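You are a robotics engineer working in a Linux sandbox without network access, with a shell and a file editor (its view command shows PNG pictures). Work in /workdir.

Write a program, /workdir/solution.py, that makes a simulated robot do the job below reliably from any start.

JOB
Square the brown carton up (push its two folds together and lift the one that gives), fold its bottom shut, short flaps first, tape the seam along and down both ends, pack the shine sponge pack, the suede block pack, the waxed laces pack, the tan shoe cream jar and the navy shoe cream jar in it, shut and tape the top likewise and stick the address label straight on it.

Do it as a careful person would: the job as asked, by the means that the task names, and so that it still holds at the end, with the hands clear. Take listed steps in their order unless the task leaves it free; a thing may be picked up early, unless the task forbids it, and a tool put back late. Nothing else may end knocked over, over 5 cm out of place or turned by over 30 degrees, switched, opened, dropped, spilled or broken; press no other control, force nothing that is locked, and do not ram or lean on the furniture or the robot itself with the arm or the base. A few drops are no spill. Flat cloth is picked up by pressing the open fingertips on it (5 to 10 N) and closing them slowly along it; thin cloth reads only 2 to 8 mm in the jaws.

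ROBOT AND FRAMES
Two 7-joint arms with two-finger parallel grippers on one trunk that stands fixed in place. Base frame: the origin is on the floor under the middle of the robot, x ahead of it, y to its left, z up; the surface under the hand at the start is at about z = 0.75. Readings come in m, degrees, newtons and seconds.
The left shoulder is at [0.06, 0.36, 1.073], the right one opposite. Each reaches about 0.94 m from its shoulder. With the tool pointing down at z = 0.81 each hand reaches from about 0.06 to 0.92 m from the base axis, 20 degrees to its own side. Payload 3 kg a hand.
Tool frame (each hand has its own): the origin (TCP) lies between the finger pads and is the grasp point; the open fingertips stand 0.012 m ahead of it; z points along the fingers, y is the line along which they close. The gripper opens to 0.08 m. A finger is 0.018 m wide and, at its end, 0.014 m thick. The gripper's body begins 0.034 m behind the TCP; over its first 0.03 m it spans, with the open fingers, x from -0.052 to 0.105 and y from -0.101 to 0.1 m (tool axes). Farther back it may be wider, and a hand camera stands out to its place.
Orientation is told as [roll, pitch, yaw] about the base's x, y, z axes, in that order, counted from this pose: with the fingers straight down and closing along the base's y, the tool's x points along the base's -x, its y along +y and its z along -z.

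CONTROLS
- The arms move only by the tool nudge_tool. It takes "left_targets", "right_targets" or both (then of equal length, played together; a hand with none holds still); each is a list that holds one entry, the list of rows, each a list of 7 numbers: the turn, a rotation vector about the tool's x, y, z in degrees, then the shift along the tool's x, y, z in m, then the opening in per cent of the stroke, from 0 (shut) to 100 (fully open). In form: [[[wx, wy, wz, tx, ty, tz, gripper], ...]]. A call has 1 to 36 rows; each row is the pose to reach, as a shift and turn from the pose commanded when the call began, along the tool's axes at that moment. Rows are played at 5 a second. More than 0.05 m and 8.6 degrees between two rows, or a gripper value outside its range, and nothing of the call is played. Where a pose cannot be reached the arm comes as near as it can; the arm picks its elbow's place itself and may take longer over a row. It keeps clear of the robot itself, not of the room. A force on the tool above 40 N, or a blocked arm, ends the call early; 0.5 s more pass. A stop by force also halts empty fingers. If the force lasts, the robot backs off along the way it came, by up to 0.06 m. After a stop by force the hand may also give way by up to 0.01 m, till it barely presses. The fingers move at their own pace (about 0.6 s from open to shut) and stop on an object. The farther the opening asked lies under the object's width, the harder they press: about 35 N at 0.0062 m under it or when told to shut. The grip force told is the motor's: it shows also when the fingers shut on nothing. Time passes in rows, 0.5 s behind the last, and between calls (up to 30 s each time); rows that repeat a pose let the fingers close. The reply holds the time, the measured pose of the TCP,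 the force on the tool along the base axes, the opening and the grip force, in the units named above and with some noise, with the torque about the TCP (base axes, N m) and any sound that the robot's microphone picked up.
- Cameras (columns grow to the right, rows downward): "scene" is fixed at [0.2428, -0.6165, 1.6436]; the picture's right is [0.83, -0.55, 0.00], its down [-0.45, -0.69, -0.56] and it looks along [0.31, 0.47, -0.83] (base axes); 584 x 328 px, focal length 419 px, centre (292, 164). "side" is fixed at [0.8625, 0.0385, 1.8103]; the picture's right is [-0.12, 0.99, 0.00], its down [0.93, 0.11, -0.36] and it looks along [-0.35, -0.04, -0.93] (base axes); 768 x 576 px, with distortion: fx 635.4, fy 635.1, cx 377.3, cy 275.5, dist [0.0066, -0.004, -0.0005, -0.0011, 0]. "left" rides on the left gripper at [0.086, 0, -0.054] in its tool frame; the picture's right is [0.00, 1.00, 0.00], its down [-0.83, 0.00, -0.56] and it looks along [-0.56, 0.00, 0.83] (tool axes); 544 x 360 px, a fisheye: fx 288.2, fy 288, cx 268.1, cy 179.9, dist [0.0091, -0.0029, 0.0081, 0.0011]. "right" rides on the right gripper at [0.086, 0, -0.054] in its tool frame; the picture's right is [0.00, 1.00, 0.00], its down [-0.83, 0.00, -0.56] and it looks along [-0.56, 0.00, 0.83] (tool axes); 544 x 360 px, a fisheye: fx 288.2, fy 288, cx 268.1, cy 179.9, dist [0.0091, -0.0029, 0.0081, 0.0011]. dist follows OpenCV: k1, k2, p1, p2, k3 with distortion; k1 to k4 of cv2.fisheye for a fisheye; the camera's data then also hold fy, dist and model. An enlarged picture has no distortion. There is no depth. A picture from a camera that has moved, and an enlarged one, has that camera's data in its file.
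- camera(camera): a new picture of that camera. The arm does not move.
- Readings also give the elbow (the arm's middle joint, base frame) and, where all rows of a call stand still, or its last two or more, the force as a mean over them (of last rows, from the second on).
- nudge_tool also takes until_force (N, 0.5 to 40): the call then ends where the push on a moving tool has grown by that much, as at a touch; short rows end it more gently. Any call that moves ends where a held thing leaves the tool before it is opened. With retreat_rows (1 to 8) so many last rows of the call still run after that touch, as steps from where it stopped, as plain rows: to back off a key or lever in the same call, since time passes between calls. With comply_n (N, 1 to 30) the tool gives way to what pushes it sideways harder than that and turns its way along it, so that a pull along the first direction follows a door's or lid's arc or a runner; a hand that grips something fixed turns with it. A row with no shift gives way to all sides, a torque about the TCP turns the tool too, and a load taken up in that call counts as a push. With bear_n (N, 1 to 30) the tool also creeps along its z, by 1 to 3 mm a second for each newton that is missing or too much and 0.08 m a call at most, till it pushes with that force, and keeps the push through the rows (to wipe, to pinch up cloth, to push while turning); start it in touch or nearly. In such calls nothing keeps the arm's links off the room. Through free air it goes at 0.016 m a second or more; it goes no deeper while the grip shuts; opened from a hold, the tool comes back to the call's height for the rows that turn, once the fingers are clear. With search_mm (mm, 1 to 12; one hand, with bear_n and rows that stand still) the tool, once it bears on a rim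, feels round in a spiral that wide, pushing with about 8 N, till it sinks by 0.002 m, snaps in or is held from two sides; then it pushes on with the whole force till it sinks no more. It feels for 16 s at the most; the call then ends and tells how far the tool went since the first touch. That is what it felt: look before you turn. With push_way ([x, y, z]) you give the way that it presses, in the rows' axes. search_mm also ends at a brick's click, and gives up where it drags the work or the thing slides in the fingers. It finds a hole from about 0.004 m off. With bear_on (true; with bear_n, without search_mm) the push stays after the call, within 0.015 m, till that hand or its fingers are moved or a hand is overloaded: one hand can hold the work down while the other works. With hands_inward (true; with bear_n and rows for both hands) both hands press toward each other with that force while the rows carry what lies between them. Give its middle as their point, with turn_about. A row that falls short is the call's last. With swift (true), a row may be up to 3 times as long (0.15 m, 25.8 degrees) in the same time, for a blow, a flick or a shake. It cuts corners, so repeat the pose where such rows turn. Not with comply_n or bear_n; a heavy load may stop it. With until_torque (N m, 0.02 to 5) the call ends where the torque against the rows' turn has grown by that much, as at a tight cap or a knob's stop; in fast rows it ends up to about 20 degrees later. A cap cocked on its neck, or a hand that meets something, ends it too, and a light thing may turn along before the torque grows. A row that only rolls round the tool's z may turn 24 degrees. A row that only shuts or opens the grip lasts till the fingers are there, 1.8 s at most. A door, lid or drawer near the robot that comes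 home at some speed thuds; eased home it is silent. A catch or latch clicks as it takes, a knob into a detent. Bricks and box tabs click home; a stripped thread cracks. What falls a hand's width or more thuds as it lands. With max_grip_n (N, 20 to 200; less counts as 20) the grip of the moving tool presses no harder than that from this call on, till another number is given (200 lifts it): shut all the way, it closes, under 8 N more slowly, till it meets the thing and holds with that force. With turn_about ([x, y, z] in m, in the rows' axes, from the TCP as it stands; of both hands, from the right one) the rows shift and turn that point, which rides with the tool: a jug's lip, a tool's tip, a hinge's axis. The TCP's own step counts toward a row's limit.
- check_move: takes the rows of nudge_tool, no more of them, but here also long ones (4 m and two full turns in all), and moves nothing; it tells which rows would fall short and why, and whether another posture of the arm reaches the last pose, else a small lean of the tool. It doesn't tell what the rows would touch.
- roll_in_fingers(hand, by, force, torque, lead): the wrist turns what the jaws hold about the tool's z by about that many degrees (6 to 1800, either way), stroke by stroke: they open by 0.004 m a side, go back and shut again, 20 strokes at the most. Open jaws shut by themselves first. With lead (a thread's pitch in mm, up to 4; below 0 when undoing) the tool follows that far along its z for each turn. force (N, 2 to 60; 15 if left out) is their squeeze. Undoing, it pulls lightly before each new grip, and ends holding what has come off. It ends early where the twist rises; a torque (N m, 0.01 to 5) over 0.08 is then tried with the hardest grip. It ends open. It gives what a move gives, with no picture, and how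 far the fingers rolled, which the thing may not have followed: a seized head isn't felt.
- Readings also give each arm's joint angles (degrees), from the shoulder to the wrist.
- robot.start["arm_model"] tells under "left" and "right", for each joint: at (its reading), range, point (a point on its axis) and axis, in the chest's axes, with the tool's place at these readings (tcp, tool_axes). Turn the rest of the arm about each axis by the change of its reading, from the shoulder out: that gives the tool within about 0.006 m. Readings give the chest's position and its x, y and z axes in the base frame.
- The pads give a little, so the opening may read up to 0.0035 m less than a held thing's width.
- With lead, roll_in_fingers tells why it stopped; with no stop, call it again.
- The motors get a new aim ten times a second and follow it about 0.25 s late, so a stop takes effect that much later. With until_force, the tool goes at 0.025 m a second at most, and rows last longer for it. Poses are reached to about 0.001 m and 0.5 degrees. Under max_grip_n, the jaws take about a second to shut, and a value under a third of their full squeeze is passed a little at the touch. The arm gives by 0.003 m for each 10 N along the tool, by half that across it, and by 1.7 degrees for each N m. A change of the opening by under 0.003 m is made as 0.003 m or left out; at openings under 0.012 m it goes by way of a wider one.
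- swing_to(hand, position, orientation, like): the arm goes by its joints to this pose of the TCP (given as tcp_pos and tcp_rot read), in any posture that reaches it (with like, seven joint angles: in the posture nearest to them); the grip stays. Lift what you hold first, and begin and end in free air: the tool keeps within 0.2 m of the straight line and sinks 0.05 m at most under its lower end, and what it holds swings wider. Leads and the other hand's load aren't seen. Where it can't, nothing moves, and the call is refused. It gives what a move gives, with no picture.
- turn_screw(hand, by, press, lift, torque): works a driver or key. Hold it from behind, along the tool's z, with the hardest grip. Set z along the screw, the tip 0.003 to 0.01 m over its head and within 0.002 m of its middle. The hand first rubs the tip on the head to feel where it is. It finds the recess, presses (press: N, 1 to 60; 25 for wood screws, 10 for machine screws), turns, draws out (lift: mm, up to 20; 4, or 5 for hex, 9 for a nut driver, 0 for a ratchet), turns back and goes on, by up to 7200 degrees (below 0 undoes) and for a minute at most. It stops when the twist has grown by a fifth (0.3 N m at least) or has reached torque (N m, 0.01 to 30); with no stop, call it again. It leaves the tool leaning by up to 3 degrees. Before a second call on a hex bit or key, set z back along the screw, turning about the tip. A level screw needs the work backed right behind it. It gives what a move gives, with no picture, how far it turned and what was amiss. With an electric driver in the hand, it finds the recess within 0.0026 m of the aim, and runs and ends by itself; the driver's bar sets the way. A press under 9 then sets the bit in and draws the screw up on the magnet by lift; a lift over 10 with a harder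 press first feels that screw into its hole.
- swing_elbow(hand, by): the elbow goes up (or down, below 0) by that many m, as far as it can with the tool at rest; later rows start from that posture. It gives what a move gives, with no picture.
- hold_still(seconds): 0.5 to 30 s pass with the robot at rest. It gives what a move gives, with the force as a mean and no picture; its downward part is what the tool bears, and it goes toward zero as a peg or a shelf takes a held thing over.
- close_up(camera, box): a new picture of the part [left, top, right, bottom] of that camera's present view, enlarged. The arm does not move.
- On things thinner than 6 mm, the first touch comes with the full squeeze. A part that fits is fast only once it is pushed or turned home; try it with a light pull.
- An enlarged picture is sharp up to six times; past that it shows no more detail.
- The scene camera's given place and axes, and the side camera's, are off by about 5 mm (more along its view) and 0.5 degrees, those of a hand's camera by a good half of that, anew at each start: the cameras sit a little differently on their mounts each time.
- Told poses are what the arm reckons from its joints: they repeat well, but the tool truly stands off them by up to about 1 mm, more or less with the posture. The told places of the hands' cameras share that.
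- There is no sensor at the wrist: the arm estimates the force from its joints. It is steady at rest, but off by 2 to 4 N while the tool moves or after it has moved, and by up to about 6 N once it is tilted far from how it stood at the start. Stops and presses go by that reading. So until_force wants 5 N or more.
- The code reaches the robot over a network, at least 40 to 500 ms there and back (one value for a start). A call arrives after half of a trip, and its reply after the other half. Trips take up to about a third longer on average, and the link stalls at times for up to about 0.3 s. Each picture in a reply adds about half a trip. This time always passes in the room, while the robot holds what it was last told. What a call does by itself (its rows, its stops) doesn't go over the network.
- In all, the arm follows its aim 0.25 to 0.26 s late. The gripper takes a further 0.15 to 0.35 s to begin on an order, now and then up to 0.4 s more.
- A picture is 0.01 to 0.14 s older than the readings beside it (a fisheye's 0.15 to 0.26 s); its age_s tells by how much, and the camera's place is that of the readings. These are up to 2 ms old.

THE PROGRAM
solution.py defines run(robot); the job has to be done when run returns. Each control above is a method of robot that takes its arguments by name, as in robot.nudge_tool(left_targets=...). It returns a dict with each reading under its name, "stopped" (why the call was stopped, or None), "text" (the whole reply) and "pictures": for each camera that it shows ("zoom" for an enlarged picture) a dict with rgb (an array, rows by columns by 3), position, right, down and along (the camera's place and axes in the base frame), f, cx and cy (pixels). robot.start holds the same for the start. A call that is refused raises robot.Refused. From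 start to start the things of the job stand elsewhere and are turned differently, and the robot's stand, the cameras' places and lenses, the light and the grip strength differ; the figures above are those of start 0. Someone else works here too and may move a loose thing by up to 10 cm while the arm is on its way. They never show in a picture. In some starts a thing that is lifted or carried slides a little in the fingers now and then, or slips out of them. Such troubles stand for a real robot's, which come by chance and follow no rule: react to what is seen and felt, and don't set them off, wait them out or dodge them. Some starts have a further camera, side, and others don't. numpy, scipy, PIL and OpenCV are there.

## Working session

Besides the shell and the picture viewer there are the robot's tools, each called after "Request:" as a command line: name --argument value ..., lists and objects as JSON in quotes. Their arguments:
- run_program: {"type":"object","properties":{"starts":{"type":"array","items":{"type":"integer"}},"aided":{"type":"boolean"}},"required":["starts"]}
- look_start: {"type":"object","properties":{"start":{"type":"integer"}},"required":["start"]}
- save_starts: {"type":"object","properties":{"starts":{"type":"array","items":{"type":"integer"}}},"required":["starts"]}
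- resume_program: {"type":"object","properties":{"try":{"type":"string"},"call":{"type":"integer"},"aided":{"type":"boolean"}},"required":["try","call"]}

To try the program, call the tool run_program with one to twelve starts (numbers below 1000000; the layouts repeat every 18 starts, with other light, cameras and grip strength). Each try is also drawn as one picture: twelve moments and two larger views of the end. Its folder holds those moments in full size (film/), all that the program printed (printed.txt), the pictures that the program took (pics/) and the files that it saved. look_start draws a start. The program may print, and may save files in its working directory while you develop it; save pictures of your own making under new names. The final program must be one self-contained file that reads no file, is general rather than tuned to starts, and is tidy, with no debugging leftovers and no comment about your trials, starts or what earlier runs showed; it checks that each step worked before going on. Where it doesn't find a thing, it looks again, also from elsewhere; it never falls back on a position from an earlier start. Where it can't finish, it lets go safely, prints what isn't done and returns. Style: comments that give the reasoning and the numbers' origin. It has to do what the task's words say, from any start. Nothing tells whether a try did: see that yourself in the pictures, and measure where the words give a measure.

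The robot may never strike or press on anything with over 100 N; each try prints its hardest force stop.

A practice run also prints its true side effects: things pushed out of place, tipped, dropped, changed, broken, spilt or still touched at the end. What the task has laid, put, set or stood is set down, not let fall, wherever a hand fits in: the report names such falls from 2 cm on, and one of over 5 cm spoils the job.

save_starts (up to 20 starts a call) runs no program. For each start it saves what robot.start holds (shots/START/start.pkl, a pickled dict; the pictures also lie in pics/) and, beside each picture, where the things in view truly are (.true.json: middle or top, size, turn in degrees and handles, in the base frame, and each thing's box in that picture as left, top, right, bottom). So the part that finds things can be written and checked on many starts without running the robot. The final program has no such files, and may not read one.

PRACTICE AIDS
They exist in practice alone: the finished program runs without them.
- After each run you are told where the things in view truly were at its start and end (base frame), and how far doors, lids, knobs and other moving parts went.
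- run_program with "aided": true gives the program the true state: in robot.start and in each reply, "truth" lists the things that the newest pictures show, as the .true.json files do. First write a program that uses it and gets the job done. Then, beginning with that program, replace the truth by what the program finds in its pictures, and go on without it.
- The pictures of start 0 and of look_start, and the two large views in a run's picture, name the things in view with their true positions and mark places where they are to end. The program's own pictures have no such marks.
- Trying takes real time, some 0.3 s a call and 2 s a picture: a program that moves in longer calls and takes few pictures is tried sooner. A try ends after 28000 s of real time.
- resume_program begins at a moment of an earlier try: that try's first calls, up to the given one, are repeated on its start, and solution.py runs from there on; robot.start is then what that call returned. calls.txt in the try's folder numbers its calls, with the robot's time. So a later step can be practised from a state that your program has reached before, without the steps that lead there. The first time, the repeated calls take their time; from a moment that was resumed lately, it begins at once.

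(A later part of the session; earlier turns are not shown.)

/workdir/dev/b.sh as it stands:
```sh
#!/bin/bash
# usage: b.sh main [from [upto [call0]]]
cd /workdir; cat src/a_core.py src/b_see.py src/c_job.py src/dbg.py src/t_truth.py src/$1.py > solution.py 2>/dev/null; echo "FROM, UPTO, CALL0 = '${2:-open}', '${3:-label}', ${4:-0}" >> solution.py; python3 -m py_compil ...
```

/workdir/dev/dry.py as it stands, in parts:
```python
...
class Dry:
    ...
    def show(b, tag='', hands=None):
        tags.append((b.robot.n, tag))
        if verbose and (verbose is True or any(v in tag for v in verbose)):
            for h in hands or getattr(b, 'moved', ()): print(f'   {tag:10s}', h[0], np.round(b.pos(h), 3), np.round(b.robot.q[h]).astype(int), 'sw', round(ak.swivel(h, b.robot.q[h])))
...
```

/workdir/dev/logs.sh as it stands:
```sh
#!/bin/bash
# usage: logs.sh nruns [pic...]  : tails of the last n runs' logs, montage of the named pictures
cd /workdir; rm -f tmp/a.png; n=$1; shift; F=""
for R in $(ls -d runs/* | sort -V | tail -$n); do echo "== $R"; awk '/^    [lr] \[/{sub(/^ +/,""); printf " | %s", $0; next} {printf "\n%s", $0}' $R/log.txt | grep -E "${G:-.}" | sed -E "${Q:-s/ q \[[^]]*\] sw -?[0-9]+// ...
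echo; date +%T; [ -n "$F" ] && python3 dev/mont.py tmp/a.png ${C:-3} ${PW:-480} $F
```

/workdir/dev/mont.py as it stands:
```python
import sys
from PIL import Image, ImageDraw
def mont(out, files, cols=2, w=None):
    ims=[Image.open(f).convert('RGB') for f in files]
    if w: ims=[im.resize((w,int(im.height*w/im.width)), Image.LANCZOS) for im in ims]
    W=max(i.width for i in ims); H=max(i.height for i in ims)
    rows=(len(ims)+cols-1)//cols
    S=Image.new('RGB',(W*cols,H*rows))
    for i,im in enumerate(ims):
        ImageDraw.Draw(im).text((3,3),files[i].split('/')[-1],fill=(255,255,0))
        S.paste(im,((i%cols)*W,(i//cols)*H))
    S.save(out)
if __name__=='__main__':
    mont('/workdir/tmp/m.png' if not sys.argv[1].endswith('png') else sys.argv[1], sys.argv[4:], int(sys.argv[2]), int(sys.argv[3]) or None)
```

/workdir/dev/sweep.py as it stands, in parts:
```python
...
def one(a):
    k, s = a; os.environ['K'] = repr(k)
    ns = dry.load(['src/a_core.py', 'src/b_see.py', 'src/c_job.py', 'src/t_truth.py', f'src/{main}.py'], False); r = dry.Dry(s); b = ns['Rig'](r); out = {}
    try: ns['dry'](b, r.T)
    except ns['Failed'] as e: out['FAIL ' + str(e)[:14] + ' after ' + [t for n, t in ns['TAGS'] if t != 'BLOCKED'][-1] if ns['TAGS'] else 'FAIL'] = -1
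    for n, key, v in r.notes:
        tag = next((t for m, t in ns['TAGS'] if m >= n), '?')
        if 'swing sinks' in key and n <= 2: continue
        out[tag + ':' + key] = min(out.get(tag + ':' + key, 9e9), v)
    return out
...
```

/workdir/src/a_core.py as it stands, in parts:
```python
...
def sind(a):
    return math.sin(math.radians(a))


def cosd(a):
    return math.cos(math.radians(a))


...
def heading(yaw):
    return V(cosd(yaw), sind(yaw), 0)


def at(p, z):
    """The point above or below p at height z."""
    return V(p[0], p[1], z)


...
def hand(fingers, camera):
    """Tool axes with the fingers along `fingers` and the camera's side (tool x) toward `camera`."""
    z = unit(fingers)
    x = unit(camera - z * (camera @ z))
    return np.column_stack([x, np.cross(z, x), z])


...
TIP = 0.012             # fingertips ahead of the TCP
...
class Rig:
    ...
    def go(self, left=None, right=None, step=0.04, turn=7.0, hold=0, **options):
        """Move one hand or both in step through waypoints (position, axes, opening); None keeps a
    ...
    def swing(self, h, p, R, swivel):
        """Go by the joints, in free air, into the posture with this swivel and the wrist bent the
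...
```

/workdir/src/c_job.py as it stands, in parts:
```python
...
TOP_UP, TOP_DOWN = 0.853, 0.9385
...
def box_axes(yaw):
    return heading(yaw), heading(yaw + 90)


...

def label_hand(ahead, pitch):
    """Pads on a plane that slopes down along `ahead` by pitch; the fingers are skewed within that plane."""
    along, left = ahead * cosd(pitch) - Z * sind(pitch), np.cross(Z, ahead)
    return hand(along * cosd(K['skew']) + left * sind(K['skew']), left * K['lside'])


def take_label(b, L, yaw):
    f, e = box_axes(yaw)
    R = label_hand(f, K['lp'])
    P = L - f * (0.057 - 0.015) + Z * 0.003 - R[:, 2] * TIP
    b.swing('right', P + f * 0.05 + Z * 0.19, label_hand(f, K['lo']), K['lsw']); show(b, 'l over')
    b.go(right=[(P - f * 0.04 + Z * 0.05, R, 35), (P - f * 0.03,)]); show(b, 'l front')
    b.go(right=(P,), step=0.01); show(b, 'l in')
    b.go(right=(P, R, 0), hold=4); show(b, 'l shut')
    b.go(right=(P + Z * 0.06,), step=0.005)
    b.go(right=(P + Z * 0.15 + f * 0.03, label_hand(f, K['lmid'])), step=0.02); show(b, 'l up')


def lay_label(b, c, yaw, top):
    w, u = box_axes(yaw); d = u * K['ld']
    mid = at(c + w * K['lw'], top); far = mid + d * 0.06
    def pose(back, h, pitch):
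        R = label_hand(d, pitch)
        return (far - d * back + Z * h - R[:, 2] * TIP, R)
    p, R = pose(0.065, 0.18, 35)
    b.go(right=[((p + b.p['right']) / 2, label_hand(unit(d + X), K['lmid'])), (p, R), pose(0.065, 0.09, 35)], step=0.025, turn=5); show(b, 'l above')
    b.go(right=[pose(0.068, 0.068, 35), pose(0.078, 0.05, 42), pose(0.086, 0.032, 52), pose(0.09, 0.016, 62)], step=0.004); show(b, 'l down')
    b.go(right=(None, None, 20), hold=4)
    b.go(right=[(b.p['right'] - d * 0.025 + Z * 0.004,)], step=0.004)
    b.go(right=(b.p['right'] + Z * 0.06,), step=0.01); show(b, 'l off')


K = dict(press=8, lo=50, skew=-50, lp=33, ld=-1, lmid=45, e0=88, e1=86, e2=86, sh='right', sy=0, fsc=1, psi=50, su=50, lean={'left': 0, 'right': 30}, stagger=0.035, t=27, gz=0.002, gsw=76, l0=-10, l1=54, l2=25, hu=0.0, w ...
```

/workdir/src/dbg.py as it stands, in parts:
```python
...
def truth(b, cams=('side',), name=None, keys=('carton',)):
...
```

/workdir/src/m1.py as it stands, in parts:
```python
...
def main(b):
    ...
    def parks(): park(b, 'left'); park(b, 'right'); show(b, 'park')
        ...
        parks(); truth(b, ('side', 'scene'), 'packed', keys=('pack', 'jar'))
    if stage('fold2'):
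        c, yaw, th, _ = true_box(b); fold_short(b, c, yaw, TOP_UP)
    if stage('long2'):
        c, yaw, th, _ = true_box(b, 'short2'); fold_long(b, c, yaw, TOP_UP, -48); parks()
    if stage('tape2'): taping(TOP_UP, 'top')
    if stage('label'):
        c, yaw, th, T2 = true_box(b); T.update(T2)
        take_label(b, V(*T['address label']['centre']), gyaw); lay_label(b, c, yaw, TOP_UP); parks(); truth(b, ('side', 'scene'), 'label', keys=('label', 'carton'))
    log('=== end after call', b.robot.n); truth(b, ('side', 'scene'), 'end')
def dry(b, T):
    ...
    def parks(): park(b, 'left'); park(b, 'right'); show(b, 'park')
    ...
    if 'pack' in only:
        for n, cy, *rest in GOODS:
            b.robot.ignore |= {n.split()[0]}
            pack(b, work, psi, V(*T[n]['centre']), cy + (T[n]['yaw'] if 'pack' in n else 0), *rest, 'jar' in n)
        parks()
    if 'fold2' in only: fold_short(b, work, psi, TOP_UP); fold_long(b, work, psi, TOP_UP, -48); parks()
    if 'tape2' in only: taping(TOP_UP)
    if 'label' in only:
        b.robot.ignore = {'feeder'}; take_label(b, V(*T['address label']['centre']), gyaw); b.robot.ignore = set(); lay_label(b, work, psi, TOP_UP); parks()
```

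View /workdir/tmp/a.png

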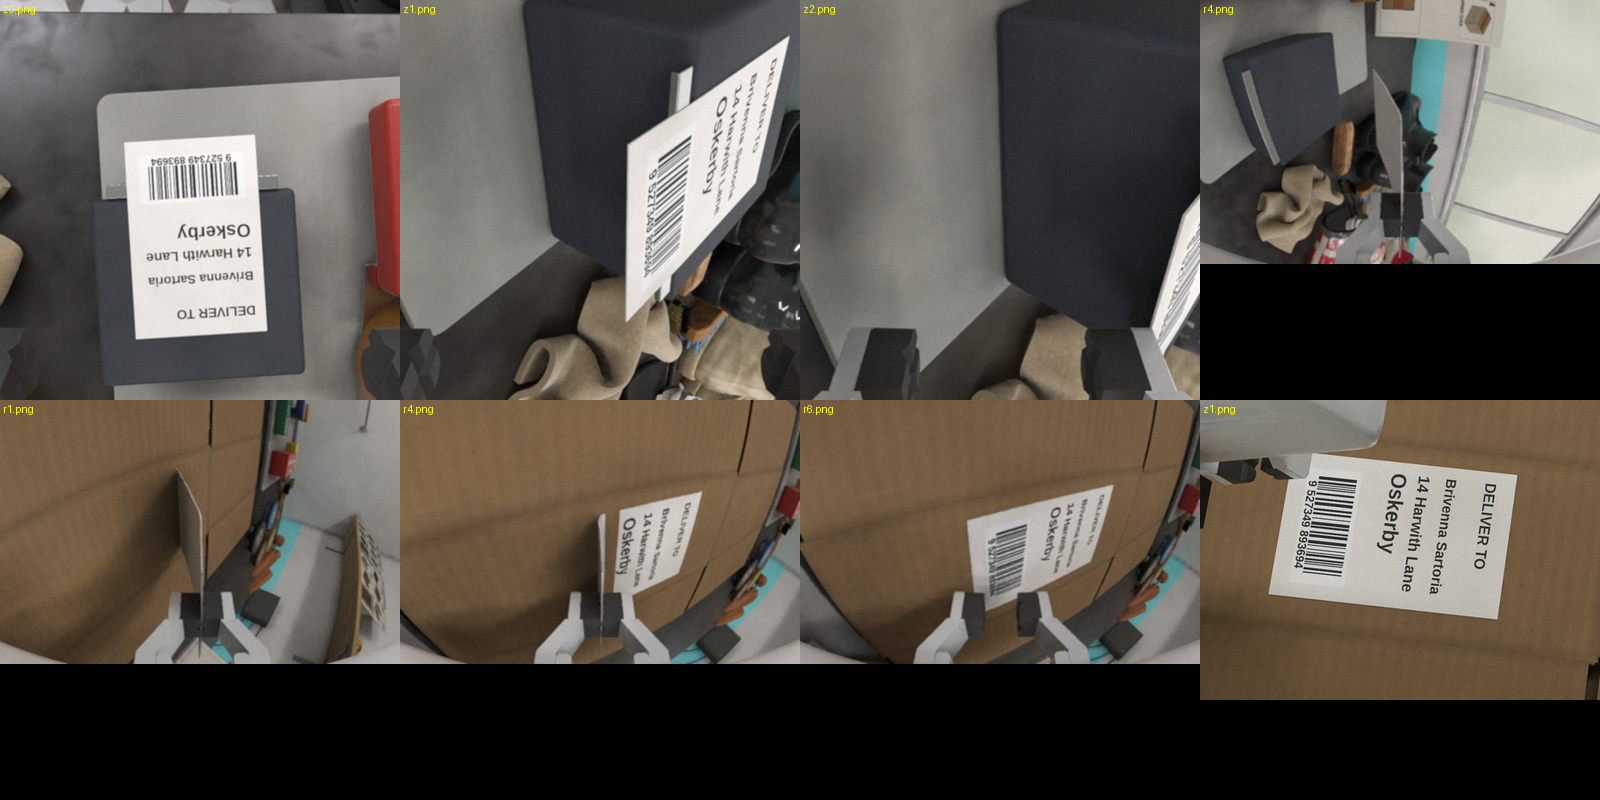

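```bash
cd /workdir; python3 - <<'E'
s=open('src/c_job.py').read()
old=s[s.index("def label_hand"):s.index("K = dict(")]
new='''def label_hand(ahead, pitch):
    """Pads on a plane that slopes down along `ahead` by pitch."""
    return hand(ahead * cosd(pitch) - Z * sind(pitch), np.cross(Z, ahead) * K['lside'])


def take_label(b, L, yaw):
    f, e = box_axes(yaw); pitch = K['lp']
    R = label_hand(f, pitch)
    P = L - f * (0.057 - 0.018) - R[:, 2] * TIP
    b.swing('right', P + f * K['lof'] + Z * 0.17, label_hand(f, K['lo']), K['lsw']); show(b, 'l over')
    b.go(right=[(P - f * 0.03 + Z * 0.05, R, 35), (P - f * 0.025,)]); show(b, 'l front')
    b.go(right=(P,), step=0.01); show(b, 'l in')
    P = P + Z * 0.02 * sind(pitch)
    b.go(right=(P, R, 18), step=0.004); show(b, 'l half')
    b.go(right=(P, R, 0), hold=4); show(b, 'l shut')
    b.go(right=(P + Z * 0.06,), step=0.005)
    b.go(right=(P + Z * 0.17 + f * K['lof'], label_hand(f, K['lo'])), step=0.02); show(b, 'l up')


def lay_label(b, c, yaw, top):
    w, u = box_axes(yaw); d = u * K['ld']
    mid = at(c + w * K['lw'], top); far = mid + d * 0.06
    def pose(back, h, pitch):
        R = label_hand(d, pitch)
        return (far - d * back + Z * h - R[:, 2] * TIP, R)
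    b.swing('right', *pose(0.065, 0.2, 45), K['lsw2']); show(b, 'l swung')
    b.go(right=pose(0.065, 0.1, 40), step=0.025, turn=5); show(b, 'l above')
    b.go(right=[pose(0.068, 0.072, 40), pose(0.078, 0.05, 44), pose(0.086, 0.032, 54), pose(0.09, 0.016, 64)], step=0.004); show(b, 'l down')
    b.go(right=(None, None, 20), hold=4)
    b.go(right=[(b.p['right'] - d * 0.025 + Z * 0.004,)], step=0.004)
    b.go(right=(b.p['right'] + Z * 0.06,), step=0.01); show(b, 'l off')


def press_label(b, mid, yaw):
    w, u = box_axes(yaw); R = hand(-Z, -u)
    b.swing('right', mid + Z * 0.15, R, 50); show(b, 'lp over')
    for k in (0, 1, -1):
        P = mid + u * 0.038 * k + Z * TIP
        b.go(right=(P + Z * 0.012, R, 25), step=0.03)
        b.go(right=(P - Z * 0.007,), step=0.004, hold=3); show(b, 'lp press')
        b.go(right=(P + Z * 0.012,), step=0.01)
    b.go(right=(P + Z * 0.12,))


'''
s=s.replace(old,new).replace("lo=50, skew=-50, lp=33, ld=-1, lmid=45,","lo=50, lof=0.05, lp=33, ld=-1, lsw2=50,").replace("lw=-0.044","lw=-0.04")
open('src/c_job.py','w').write(s)
s=open('src/m1.py').read()
s=s.replace("lay_label(b, work, psi, TOP_UP); parks()","lay_label(b, work, psi, TOP_UP); press_label(b, at(work + heading(psi) * K['lw'], TOP_UP), psi); parks()")
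s=s.replace("""lay_label(b, c, yaw, TOP_UP); parks(); truth(b, ('side', 'scene'), 'label', keys=('label', 'carton'))""","""lay_label(b, c, yaw, TOP_UP); parks(); T = truth(b, ('side', 'scene'), 'label', keys=('label', 'carton'))
        press_label(b, at(T['address label']['centre'], TOP_UP), yaw); parks(); truth(b, ('side', 'scene'), 'label2', keys=('label', 'carton'))""")
open('src/m1.py','w').write(s)
E
time python3 dev/sweep.py m1 'label' 4,5,0,14,16,1,11 "dict(psi=[50],lp=[30,38],lo=[40,55],lof=[0.05],lside=[1,-1],lsw=[0,30,60],ld=[-1,1],lsw2=[40])" 14
```

```text
4 {'lp': 38, 'lo': 40, 'lside': -1, 'lsw': 60, 'ld': -1} | l front:r limit j5 0.5 [5]; l in:r limit j5 1.08 [5]; l half:r limit j5 2.96 [5]; l swung:r swing sinks -0.0968 [5]
4 {'lp': 38, 'lo': 55, 'lside': -1, 'lsw': 60, 'ld': -1} | l front:r limit j5 0.5 [5]; l in:r limit j5 1.1 [5]; l half:r limit j5 2.98 [5]; l swung:r swing sinks -0.0699 [5]
6 {'lp': 38, 'lo': 40, 'lside': -1, 'lsw': 30, 'ld': -1} | l front:r limit j5 0.5 [5,0]; l in:r limit j5 1.11 [5,0]; l half:r limit j5 2.98 [5]; l swung:r swing sinks -0.0975 [5]
8 {'lp': 38, 'lo': 40, 'lside': -1, 'lsw': 30, 'ld': 1} | l front:r limit j5 0.5 [5,0]; l in:r limit j5 1.11 [5,0]; l half:r limit j5 2.98 [5]; l swung:r swing sinks -0.143 [5]; l down:r limit j7 1.23 [14,16]
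10 {'lp': 38, 'lo': 55, 'lside': -1, 'lsw': 60, 'ld': 1} | l swung:r swing sinks -0.1 x5; l front:r limit j5 0.5 [5]; l in:r limit j5 1.1 [5]; l half:r limit j5 2.98 [5]; l down:r limit j7 1.23 [14,16]
12 {'lp': 38, 'lo': 40, 'lside': -1, 'lsw': 60, 'ld': 1} | l swung:r swing sinks -0.142 x7; l front:r limit j5 0.5 [5]; l in:r limit j5 1.08 [5]; l half:r limit j5 2.96 [5]; l down:r limit j7 1.23 [14,16]
15 {'lp': 38, 'lo': 40, 'lside': 1, 'lsw': 60, 'ld': -1} | l front:r limit j5 0.5 [4,5,0]; l in:r limit j5 0.535 [4,5,0]; l in:r limit j7 0.611 [5]; l half:r limit j7 0.5 [5]; l shut:r limit j7 0.5 [5]; l up:r limit j7 0.5 [5]; l swung:r swing sinks -0.0528 [5]; l front:r fast -37 [16]
16 {'lp': 38, 'lo': 40, 'lside': 1, 'lsw': 30, 'ld': 1} | l front:r limit j5 0.5 [4,5,0]; l in:r limit j5 0.535 [4,5,0]; l in:r limit j7 0.611 [5]; l half:r limit j7 0.5 [5]; l shut:r limit j7 0.5 [5]; l up:r limit j7 0.5 [5,0]; l swung:r swing sinks -0.0919 [5]; l over:r swing off -0.232 [16,1]; l over:r swing sinks -0.0911 [16,1]
18 {'lp': 38, 'lo': 40, 'lside': 1, 'lsw': 30, 'ld': -1} | l front:r limit j5 0.5 [4,5,0]; l in:r limit j5 0.535 [4,5,0]; l in:r limit j7 0.611 [5]; l half:r limit j7 0.5 [5]; l shut:r limit j7 0.5 [5]; l up:r limit j7 0.5 [5,0]; l swung:r swing sinks -0.115 [5,16,1]; l over:r swing off -0.232 [16,1]; l over:r swing sinks -0.0911 [16,1]
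18 {'lp': 38, 'lo': 40, 'lside': 1, 'lsw': 60, 'ld': 1} | l front:r limit j5 0.5 [4,5,0]; l in:r limit j5 0.535 [4,5,0]; l in:r limit j7 0.611 [5]; l half:r limit j7 0.5 [5]; l shut:r limit j7 0.5 [5]; l up:r limit j7 0.5 [5]; l swung:r swing sinks -0.0919 [5,11]; l front:r fast -37 [16]; l swung:r swing off -0.208 [16,1]
64 {'lp': 30, 'lo': 55, 'lside': -1, 'lsw': 60, 'ld': -1} | l front:r limit j5 0.5 [4,0,14,11]; l in:r limit j5 0.871 [4,0,14]; l front:r fast -34.7 [5]; l front:r limit j2 0.5 [5,11]; l front:r SHORT -0.0223 [5,11]; l in:r limit j2 0.5 [5,11]; l in:r SHORT -0.007 [5]; l half:r limit j2 0.5 [5,11]; l half:r SHORT -0.0113 [5]; l shut:r limit j2 0.5 [5,11]; l shut:r SHORT -0.0183 [5]; l up:r limit j2 0.5 [5,11]; l swung:r swing sinks -0.0781 [5]; l half:r li
67 {'lp': 30, 'lo': 40, 'lside': -1, 'lsw': 60, 'ld': -1} | l front:r limit j5 0.5 [4,0,14,11]; l in:r limit j5 0.857 [4,0,14]; l half:r limit j5 2.14 [4,0,14]; l front:r fast -41.1 [5]; l front:r limit j2 0.5 [5,11]; l front:r SHORT -0.0223 [5,11]; l in:r limit j2 0.5 [5,11]; l in:r SHORT -0.007 [5]; l half:r limit j2 0.5 [5,11]; l half:r SHORT -0.0113 [5]; l shut:r limit j2 0.5 [5,11]; l shut:r SHORT -0.0183 [5]; l up:r limit j2 0.5 [5,11]; l swung:r swi
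69 {'lp': 30, 'lo': 55, 'lside': -1, 'lsw': 60, 'ld': 1} | l front:r limit j5 0.5 [4,0,14,11]; l in:r limit j5 0.871 [4,0,14]; l swung:r swing sinks -0.111 [4,5,0,11]; l front:r fast -34.7 [5]; l front:r limit j2 0.5 [5,11]; l front:r SHORT -0.0223 [5,11]; l in:r limit j2 0.5 [5,11]; l in:r SHORT -0.007 [5]; l half:r limit j2 0.5 [5,11]; l half:r SHORT -0.0113 [5]; l shut:r limit j2 0.5 [5,11]; l shut:r SHORT -0.0183 [5]; l up:r limit j2 0.5 [5,11]; l hal
73 {'lp': 30, 'lo': 40, 'lside': -1, 'lsw': 30, 'ld': -1} | l front:r limit j5 0.5 x6; l in:r limit j5 0.871 [4,0,14]; l half:r limit j5 2.14 [4,0,14]; l front:r fast -59.2 [5,11]; l front:r limit j2 0.5 [5,11]; l front:r SHORT -0.0223 [5,11]; l in:r limit j2 0.5 [5,11]; l in:r SHORT -0.007 [5]; l half:r limit j2 0.5 [5,11]; l half:r SHORT -0.0113 [5]; l shut:r limit j2 0.5 [5,11]; l shut:r SHORT -0.0183 [5]; l up:r limit j2 0.5 [5,11]; l swung:r swing sin
real	2m46.208s
user	4m44.013s
sys	0m1.031s
```

```bash
cd /workdir; S=label K="dict(psi=50,lp=42,lo=52,lside=-1,lsw=70,ld=-1,lsw2=55)" python3 dev/dry.py m1 5,16 'l ,lp'; S=label K="dict(psi=50,lp=42,lo=52,lside=-1,lsw=70,ld=-1,lsw2=55)" python3 dev/dry.py m1 all
```

```text
   l over     r [ 0.508 -0.399  1.012] [-118   71  104  157  -99   50  -39] sw 70
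   l front    r [ 0.433 -0.402  0.842] [-124   77   65  165 -158   40  -23] sw 79
   l in       r [ 0.458 -0.401  0.842] [-120   79   66  161 -156   42  -23] sw 80
   l half     r [ 0.458 -0.401  0.855] [-121   78   68  162 -153   42  -23] sw 80
   l shut     r [ 0.458 -0.401  0.855] [-121   78   68  162 -153   42  -23] sw 80
   l up       r [ 0.508 -0.399  1.025] [-118   71  106  157  -97   51  -40] sw 70
   l swung    r [ 0.544 -0.012  1.061] [-22  51  92 111 -89 105  35] sw 55
   l above    r [ 0.543 -0.011  0.961] [-16  55  80 115 -97 102  43] sw 54
   l down     r [0.527 0.002 0.88 ] [-22  67  81 115 -93  90  41] sw 66
   l off      r [0.508 0.018 0.944] [-22  64  87 114 -87  94  41] sw 65
   lp over    r [ 0.554 -0.02   1.003] [-33  48  83 109 -51  73 -74] sw 50
   lp press   r [ 0.554 -0.02   0.858] [-26  56  68 112 -63  60 -68] sw 51
   lp press   r [0.525 0.004 0.858] [-24  56  69 114 -63  60 -64] sw 50
   lp press   r [ 0.583 -0.045  0.858] [-28  57  67 109 -63  61 -73] sw 51
 5 t=63 n=28 l over: r swing sinks -0.128; l over: l swing sinks -0.155 
   l over     r [ 0.727 -0.565  1.012] [-88  70  85 110 -91  45 -59] sw 70
   l front    r [ 0.652 -0.562  0.842] [ -96   82   69  120 -133   28  -37] sw 74
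   l in       r [ 0.677 -0.563  0.842] [ -93   83   69  115 -131   28  -38] sw 74
   l half     r [ 0.677 -0.563  0.855] [ -93   81   70  116 -129   29  -39] sw 73
   l shut     r [ 0.677 -0.563  0.855] [ -93   81   70  116 -129   29  -39] sw 73
   l up       r [ 0.727 -0.565  1.025] [-88  67  86 110 -88  44 -60] sw 68
   l swung    r [ 0.628 -0.078  1.061] [-30  51  89 109 -94  97  26] sw 55
   l above    r [ 0.628 -0.077  0.961] [ -25   55   78  113 -103   95   35] sw 54
   l down     r [ 0.612 -0.064  0.88 ] [-29  68  79 110 -95  85  31] sw 65
   l off      r [ 0.593 -0.048  0.944] [-30  64  85 111 -90  90  31] sw 65
   lp over    r [ 0.639 -0.087  1.003] [-34  50  77  99 -51  74 -85] sw 50
   lp press   r [ 0.639 -0.087  0.858] [-29  59  65 102 -61  62 -81] sw 51
   lp press   r [ 0.61  -0.062  0.858] [-28  57  66 106 -61  61 -77] sw 50
   lp press   r [ 0.668 -0.111  0.858] [-29  60  64  98 -61  64 -85] sw 51
16 t=63 n=28 l over: r swing sinks -0.149; l over: l swing sinks -0.148 
 0 t=63 n=28 l over: r swing sinks -0.141; l over: l swing sinks -0.143 
 1 t=63 n=28 l over: r swing sinks -0.103; l over: l swing sinks -0.132 
 2 t=63 n=28 l over: r swing sinks -0.125; l over: l swing sinks -0.124 
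 3 t=63 n=28 l over: r swing sinks -0.108; l over: l swing sinks -0.163 
 4 t=63 n=28 l over: r swing sinks -0.140; l over: l swing sinks -0.133 
 5 t=63 n=28 l over: r swing sinks -0.128; l over: l swing sinks -0.155 
 6 t=63 n=28 l over: r swing sinks -0.114; l over: l swing sinks -0.144 
 7 t=63 n=28 l over: r swing sinks -0.100; l over: l swing sinks -0.112 
 8 t=63 n=28 l over: r swing sinks -0.094; l over: l swing sinks -0.160 
 9 t=63 n=28 l over: r swing sinks -0.106; l over: l swing sinks -0.124 
10 t=63 n=28 l over: r swing sinks -0.111; l over: l swing sinks -0.146 
11 t=63 n=28 l over: r swing sinks -0.098; l over: l swing sinks -0.117 
12 t=63 n=28 l over: r swing sinks -0.111; l over: l swing sinks -0.150 
13 t=63 n=28 l over: r swing sinks -0.134; l over: l swing sinks -0.154 
14 t=63 n=28 l over: r swing sinks -0.122; l over: l swing sinks -0.153 
15 t=63 n=28 l over: r swing sinks -0.151; l over: l swing sinks -0.155 
16 t=63 n=28 l over: r swing sinks -0.149; l over: l swing sinks -0.148 
17 t=63 n=28 l over: r swing sinks -0.101; l over: l swing sinks -0.155 
```

```bash
cd /workdir; sed -i "s/lo=50, lof=0.05, lp=33, ld=-1, lsw2=50,/lo=52, lof=0.05, lp=40, ld=-1, lsw2=55,/; s/lside=1, lsw=30/lside=-1, lsw=70/" src/c_job.py; dev/b.sh m1 label label 335; sed -n '333,338p' runs/055_start5/calls.txt | cut -c1-150
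```

```text
built m1 label label 335
333 815.7 s swing_to
334 816.1 s camera
335 818.6 s swing_to
336 819.0 s camera
337 819.5 s camera
338 825.9 s swing_to
```

Request:
resume_program --try "runs/055_start5" --call 335 --aided true

```text
start 5: the program ran to its end; ended at 893 s after 40 calls; force stops 0; side effects: none; picture: runs/056_start5/film.png
truly, at the start (base frame, m): brown carton middle [0.538, 0.111, 0.752], turned -91.0 degrees; shine sponge pack middle [0.554, 0.326, 0.777], turned -96.0 degrees; brown carton inside top [0.494, 0.112, 0.838], turned -91.0 degrees; suede block pack middle [0.555, 0.431, 0.772], turned 0.0 degrees; waxed laces pack middle [0.447, 0.289, 0.77], turned -3.0 degrees; tan shoe cream jar middle [0.436, 0.448, 0.779], turned -93.0 degrees; navy shoe cream jar middle [0.431, 0.368, 0.779], turned -93.0 degrees; address label middle [0.506, -0.399, 0.834], turned -88.0 degrees; brown carton back top flap middle [0.628, -0.061, 0.762], turned to 0.0 degrees (shut 90.0, open 0.0); brown carton back wall middle [0.534, -0.059, 0.762], turned to 178.0 degrees (shut 90.0, open 0.0); order board middle [0.499, 0.369, 0.754], turned -93.0 degrees; brown carton front top flap middle [0.632, 0.109, 0.752], turned to 0.0 degrees (shut 90.0, open 0.0); brown carton left top flap middle [0.629, 0.144, 0.759], turned to 0.0 degrees (shut 90.0, open 0.0); red tape gun middle [0.576, -0.24, 0.788], turned 2.0 degrees; brown carton back bottom flap middle [0.441, -0.057, 0.762], turned to 0.0 degrees (shut 90.0, open 0.0); brown carton left wall middle [0.539, 0.146, 0.759], turned to 2.0 degrees (shut 90.0, open 0.0)
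truly, at the end (base frame, m): brown carton middle [0.638, 0.078, 0.802], turned -41.0 degrees; address label middle [0.559, -0.021, 0.855], turned -131.0 degrees; label feeder middle [0.532, -0.399, 0.796], turned -88.0 degrees; order board middle [0.499, 0.37, 0.754], turned -93.0 degrees; tape gun board middle [0.579, -0.325, 0.754], turned -88.0 degrees; canvas white lid middle [0.7, 0.36, 0.764], turned -105.0 degrees; black polish dauber middle [0.712, 0.48, 0.764], turned 10.0 degrees; red tape gun middle [0.576, -0.215, 0.788], turned 1.0 degrees; canvas white tin middle [0.7, 0.36, 0.758], turned -105.0 degrees; white-bristled dauber middle [0.713, 0.54, 0.764], turned 5.0 degrees; beige rag middle [0.542, -0.619, 0.767], its own corners [[0.553, -0.625, 0.753], [0.625, -0.666, 0.753], [0.474, -0.722, 0.757], [0.47, -0.579, 0.753]], 38% lying open; black-bristled shoe brush middle [0.681, -0.581, 0.768], turned -108.0 degrees; black polish lid middle [0.71, 0.26, 0.764], turned -80.0 degrees; black polish tin middle [0.71, 0.26, 0.758], turned -80.0 degrees; neutral wax lid middle [0.81, 0.41, 0.764], turned -90.0 degrees
truly, parts that move: brown carton back top flap turns from 90 (shut) to 0 (open) degrees: 0 at the start, -47.8 to 90.3 on the way, 90.2 at the end; brown carton back wall turns from 90 (shut) to 0 (open) degrees: 178 at the start, 90.6 to 178 on the way, 90.6 at the end; brown carton front top flap turns from 90 (shut) to 0 (open) degrees: 0 at the start, -47.6 to 90.3 on the way, 90.2 at the end; brown carton left top flap turns from 90 (shut) to 0 (open) degrees: 0 at the start, 0 to 90 on the way, 90 at the end; brown carton back bottom flap turns from 90 (shut) to 0 (open) degrees: 0 at the start, 0 to 90 on the way, 90 at the end;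 brown carton left wall turns from 90 (shut) to 0 (open) degrees: 2 at the start, 2 to 89.5 on the way, 89.4 at the end; brown carton right top flap turns from 90 (shut) to 0 (open) degrees: 85.8 at the start, 85.8 to 90 on the way, 90 at the end; brown carton right wall turns from 90 (shut) to 0 (open) degrees: 89.4 at the start, 89.4 to 89.4 on the way, 89.4 at the end
```

```bash
cd /workdir; N=70 W=300 C=2 PW=700 dev/logs.sh 1 label label2
```

```text
== runs/056_start5
[339] truth: 
work [0.58       0.01034234 0.        ] mid [0.58       0.03673826 0.        ] handle [ 0.48212564 -0.25974837  0.834     ]
=== label begins after call 339
[341] truth: C@[0.64,0.077,0.802] y-41.0 t90
   box [0.5829 0.0113 0.    ] 49.0 90 Fz 0.802
[342] l over | r [0.508,-0.399,1.012] [-38,0,92] F [3,0,0] T [-0.0,0.2,0.1] w 0.0359
[343] l front | r [0.433,-0.402,0.842] [-50,0,92] F [3,0,0] T [-0.1,0.3,0.2] w 0.0278
[344] l in | r [0.458,-0.401,0.842] [-50,0,92] F [2,1,-1] T [-0.2,0.2,0.2] w 0.0278
[345] l half | r [0.458,-0.401,0.854] [-50,0,92] F [3,1,-2] T [-0.1,0.3,0.0] w 0.0138
[346] l shut | r [0.459,-0.401,0.857] [-51,0,92] F [8,1,6] T [0.0,-0.3,0.0] w 0.0005
[348] l up | r [0.508,-0.399,1.025] [-38,0,92] F [1,1,-1] T [-0.1,0.0,0.1] w 0.0002
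[349] l swung | r [0.546,-0.01,1.062] [-45,0,49] F [2,-1,-1] T [0.0,0.1,0.1] w 0.0002
[350] l above | r [0.545,-0.009,0.96] [-50,0,49] F [2,1,1] T [-0.1,0.3,0.0] w 0.0002
[351] l down | r [0.532,0.003,0.886] [-27,-1,49] F [5,-4,15] T [-0.3,-0.2,0.3] w 0.0005
MISS right 0.0055 0.9 []
MISS right 0.0051 0.4 []
[354] l off | r [0.512,0.02,0.944] [-26,0,49] F [1,0,-1] T [-0.1,0.1,0.0] w 0.0163
[356] park | r [0.55,-0.42,1.13] [0,0,0] F [1,1,-1] T [-0.1,-0.0,0.1] w 0.0163
[358] truth: C@[0.638,0.078,0.802] y-41.0 t90; address label@[0.558,-0.021,0.855] y-131.0 t0; label feeder@[0.532,-0.399,0.796] y-88.0 t0
[359] lp over | r [0.557,-0.021,1.003] [0,0,139] F [2,-1,0] T [0.2,0.1,0.1] w 0.0163
[361] lp press | r [0.558,-0.021,0.867] [0,0,139] F [-2,-6,22] T [-0.2,0.5,-0.1] w 0.0207
[364] lp press | r [0.53,0.004,0.867] [0,0,139] F [-3,-7,23] T [-0.2,0.2,0.1] w 0.0207
[367] lp press | r [0.587,-0.046,0.867] [0,0,139] F [-1,-3,21] T [-0.0,0.5,0.1] w 0.0207
[371] park | r [0.55,-0.42,1.13] [0,0,0] F [1,-1,-1] T [0.2,-0.1,-0.0] w 0.0202
[373] truth: C@[0.638,0.078,0.802] y-41.0 t90; address label@[0.559,-0.021,0.855] y-131.0 t0; label feeder@[0.532,-0.399,0.796] y-88.0 t0
=== end after call 373
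[375] truth: C@[0.638,0.078,0.802] y-41.0 t90

11:29:31
```

View /workdir/runs/056_start5/film.png

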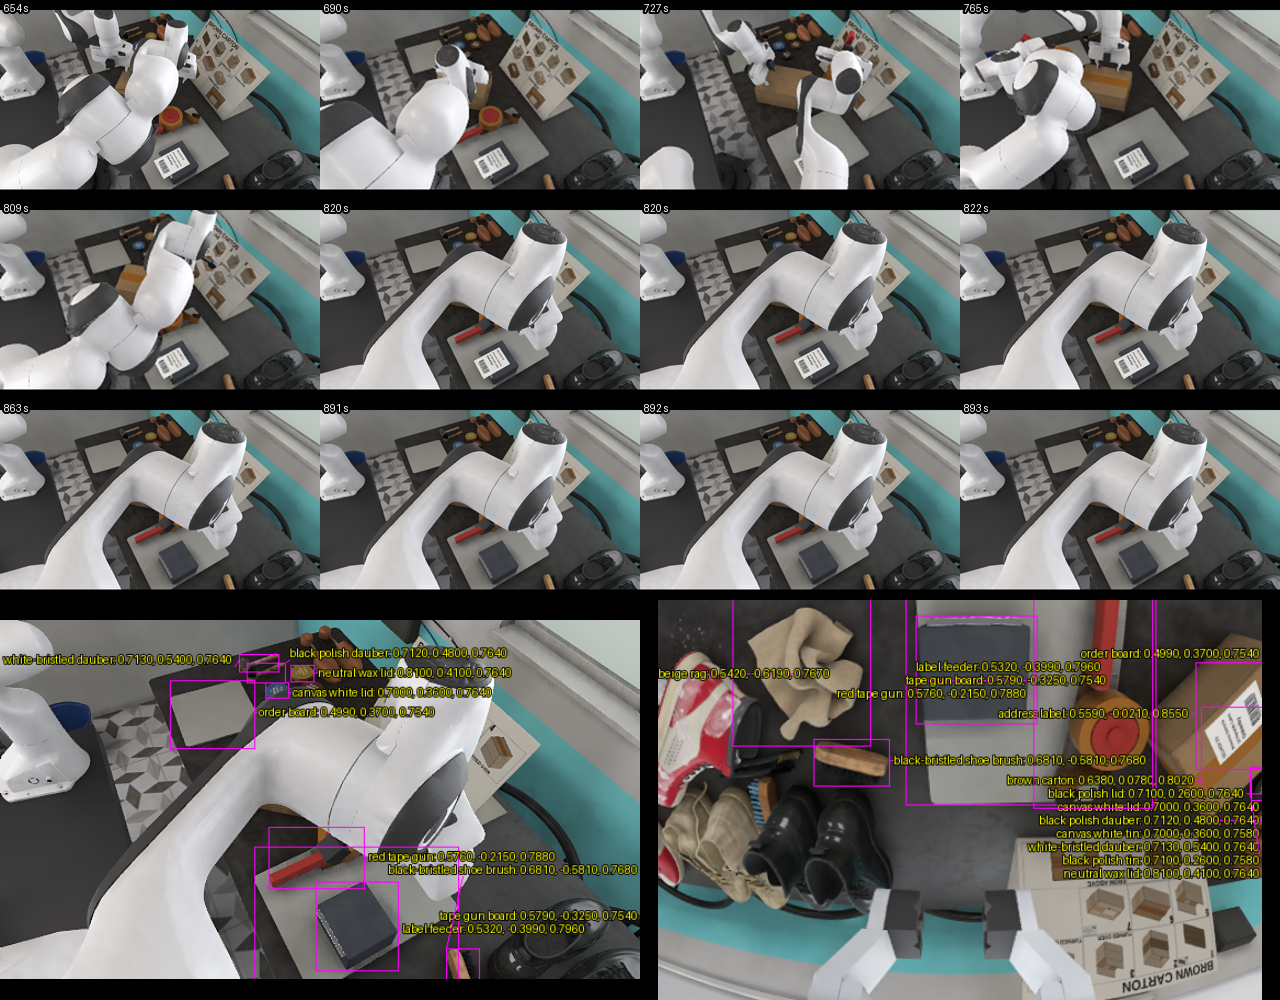

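```bash
cd /workdir; ls runs/056_start5 runs/056_start5/pics | head -40; python3 -c "import cv2; print(cv2.__version__, hasattr(cv2,'SIFT_create'))"; grep -l -i "refus" runs/*/log.txt runs/*/printed.txt | head; for i in $(seq 0 17); do F="$F shots/$i/pics/000_right.png"; done; python3 dev/mont.py tmp/a.png 6 300 $F
```

```text
runs/056_start5:
calls.txt
end.png
end_scene.png
film
film.png
label.png
label2.png
label2_scene.png
label_scene.png
log.txt
pics
printed.txt
solution.py

runs/056_start5/pics:
395_side.json
395_side.png
396_scene.json
396_scene.png
397_left.json
397_left.png
398_right.json
398_right.png
399_side.json
399_side.png
400_scene.json
400_scene.png
416_side.json
416_side.png
417_scene.json
417_scene.png
431_side.json
431_side.png
432_scene.json
432_scene.png
433_side.json
433_side.png
434_scene.json
434_scene.png
4.12.0 True
runs/038_start5/log.txt
runs/043_start5/log.txt
```

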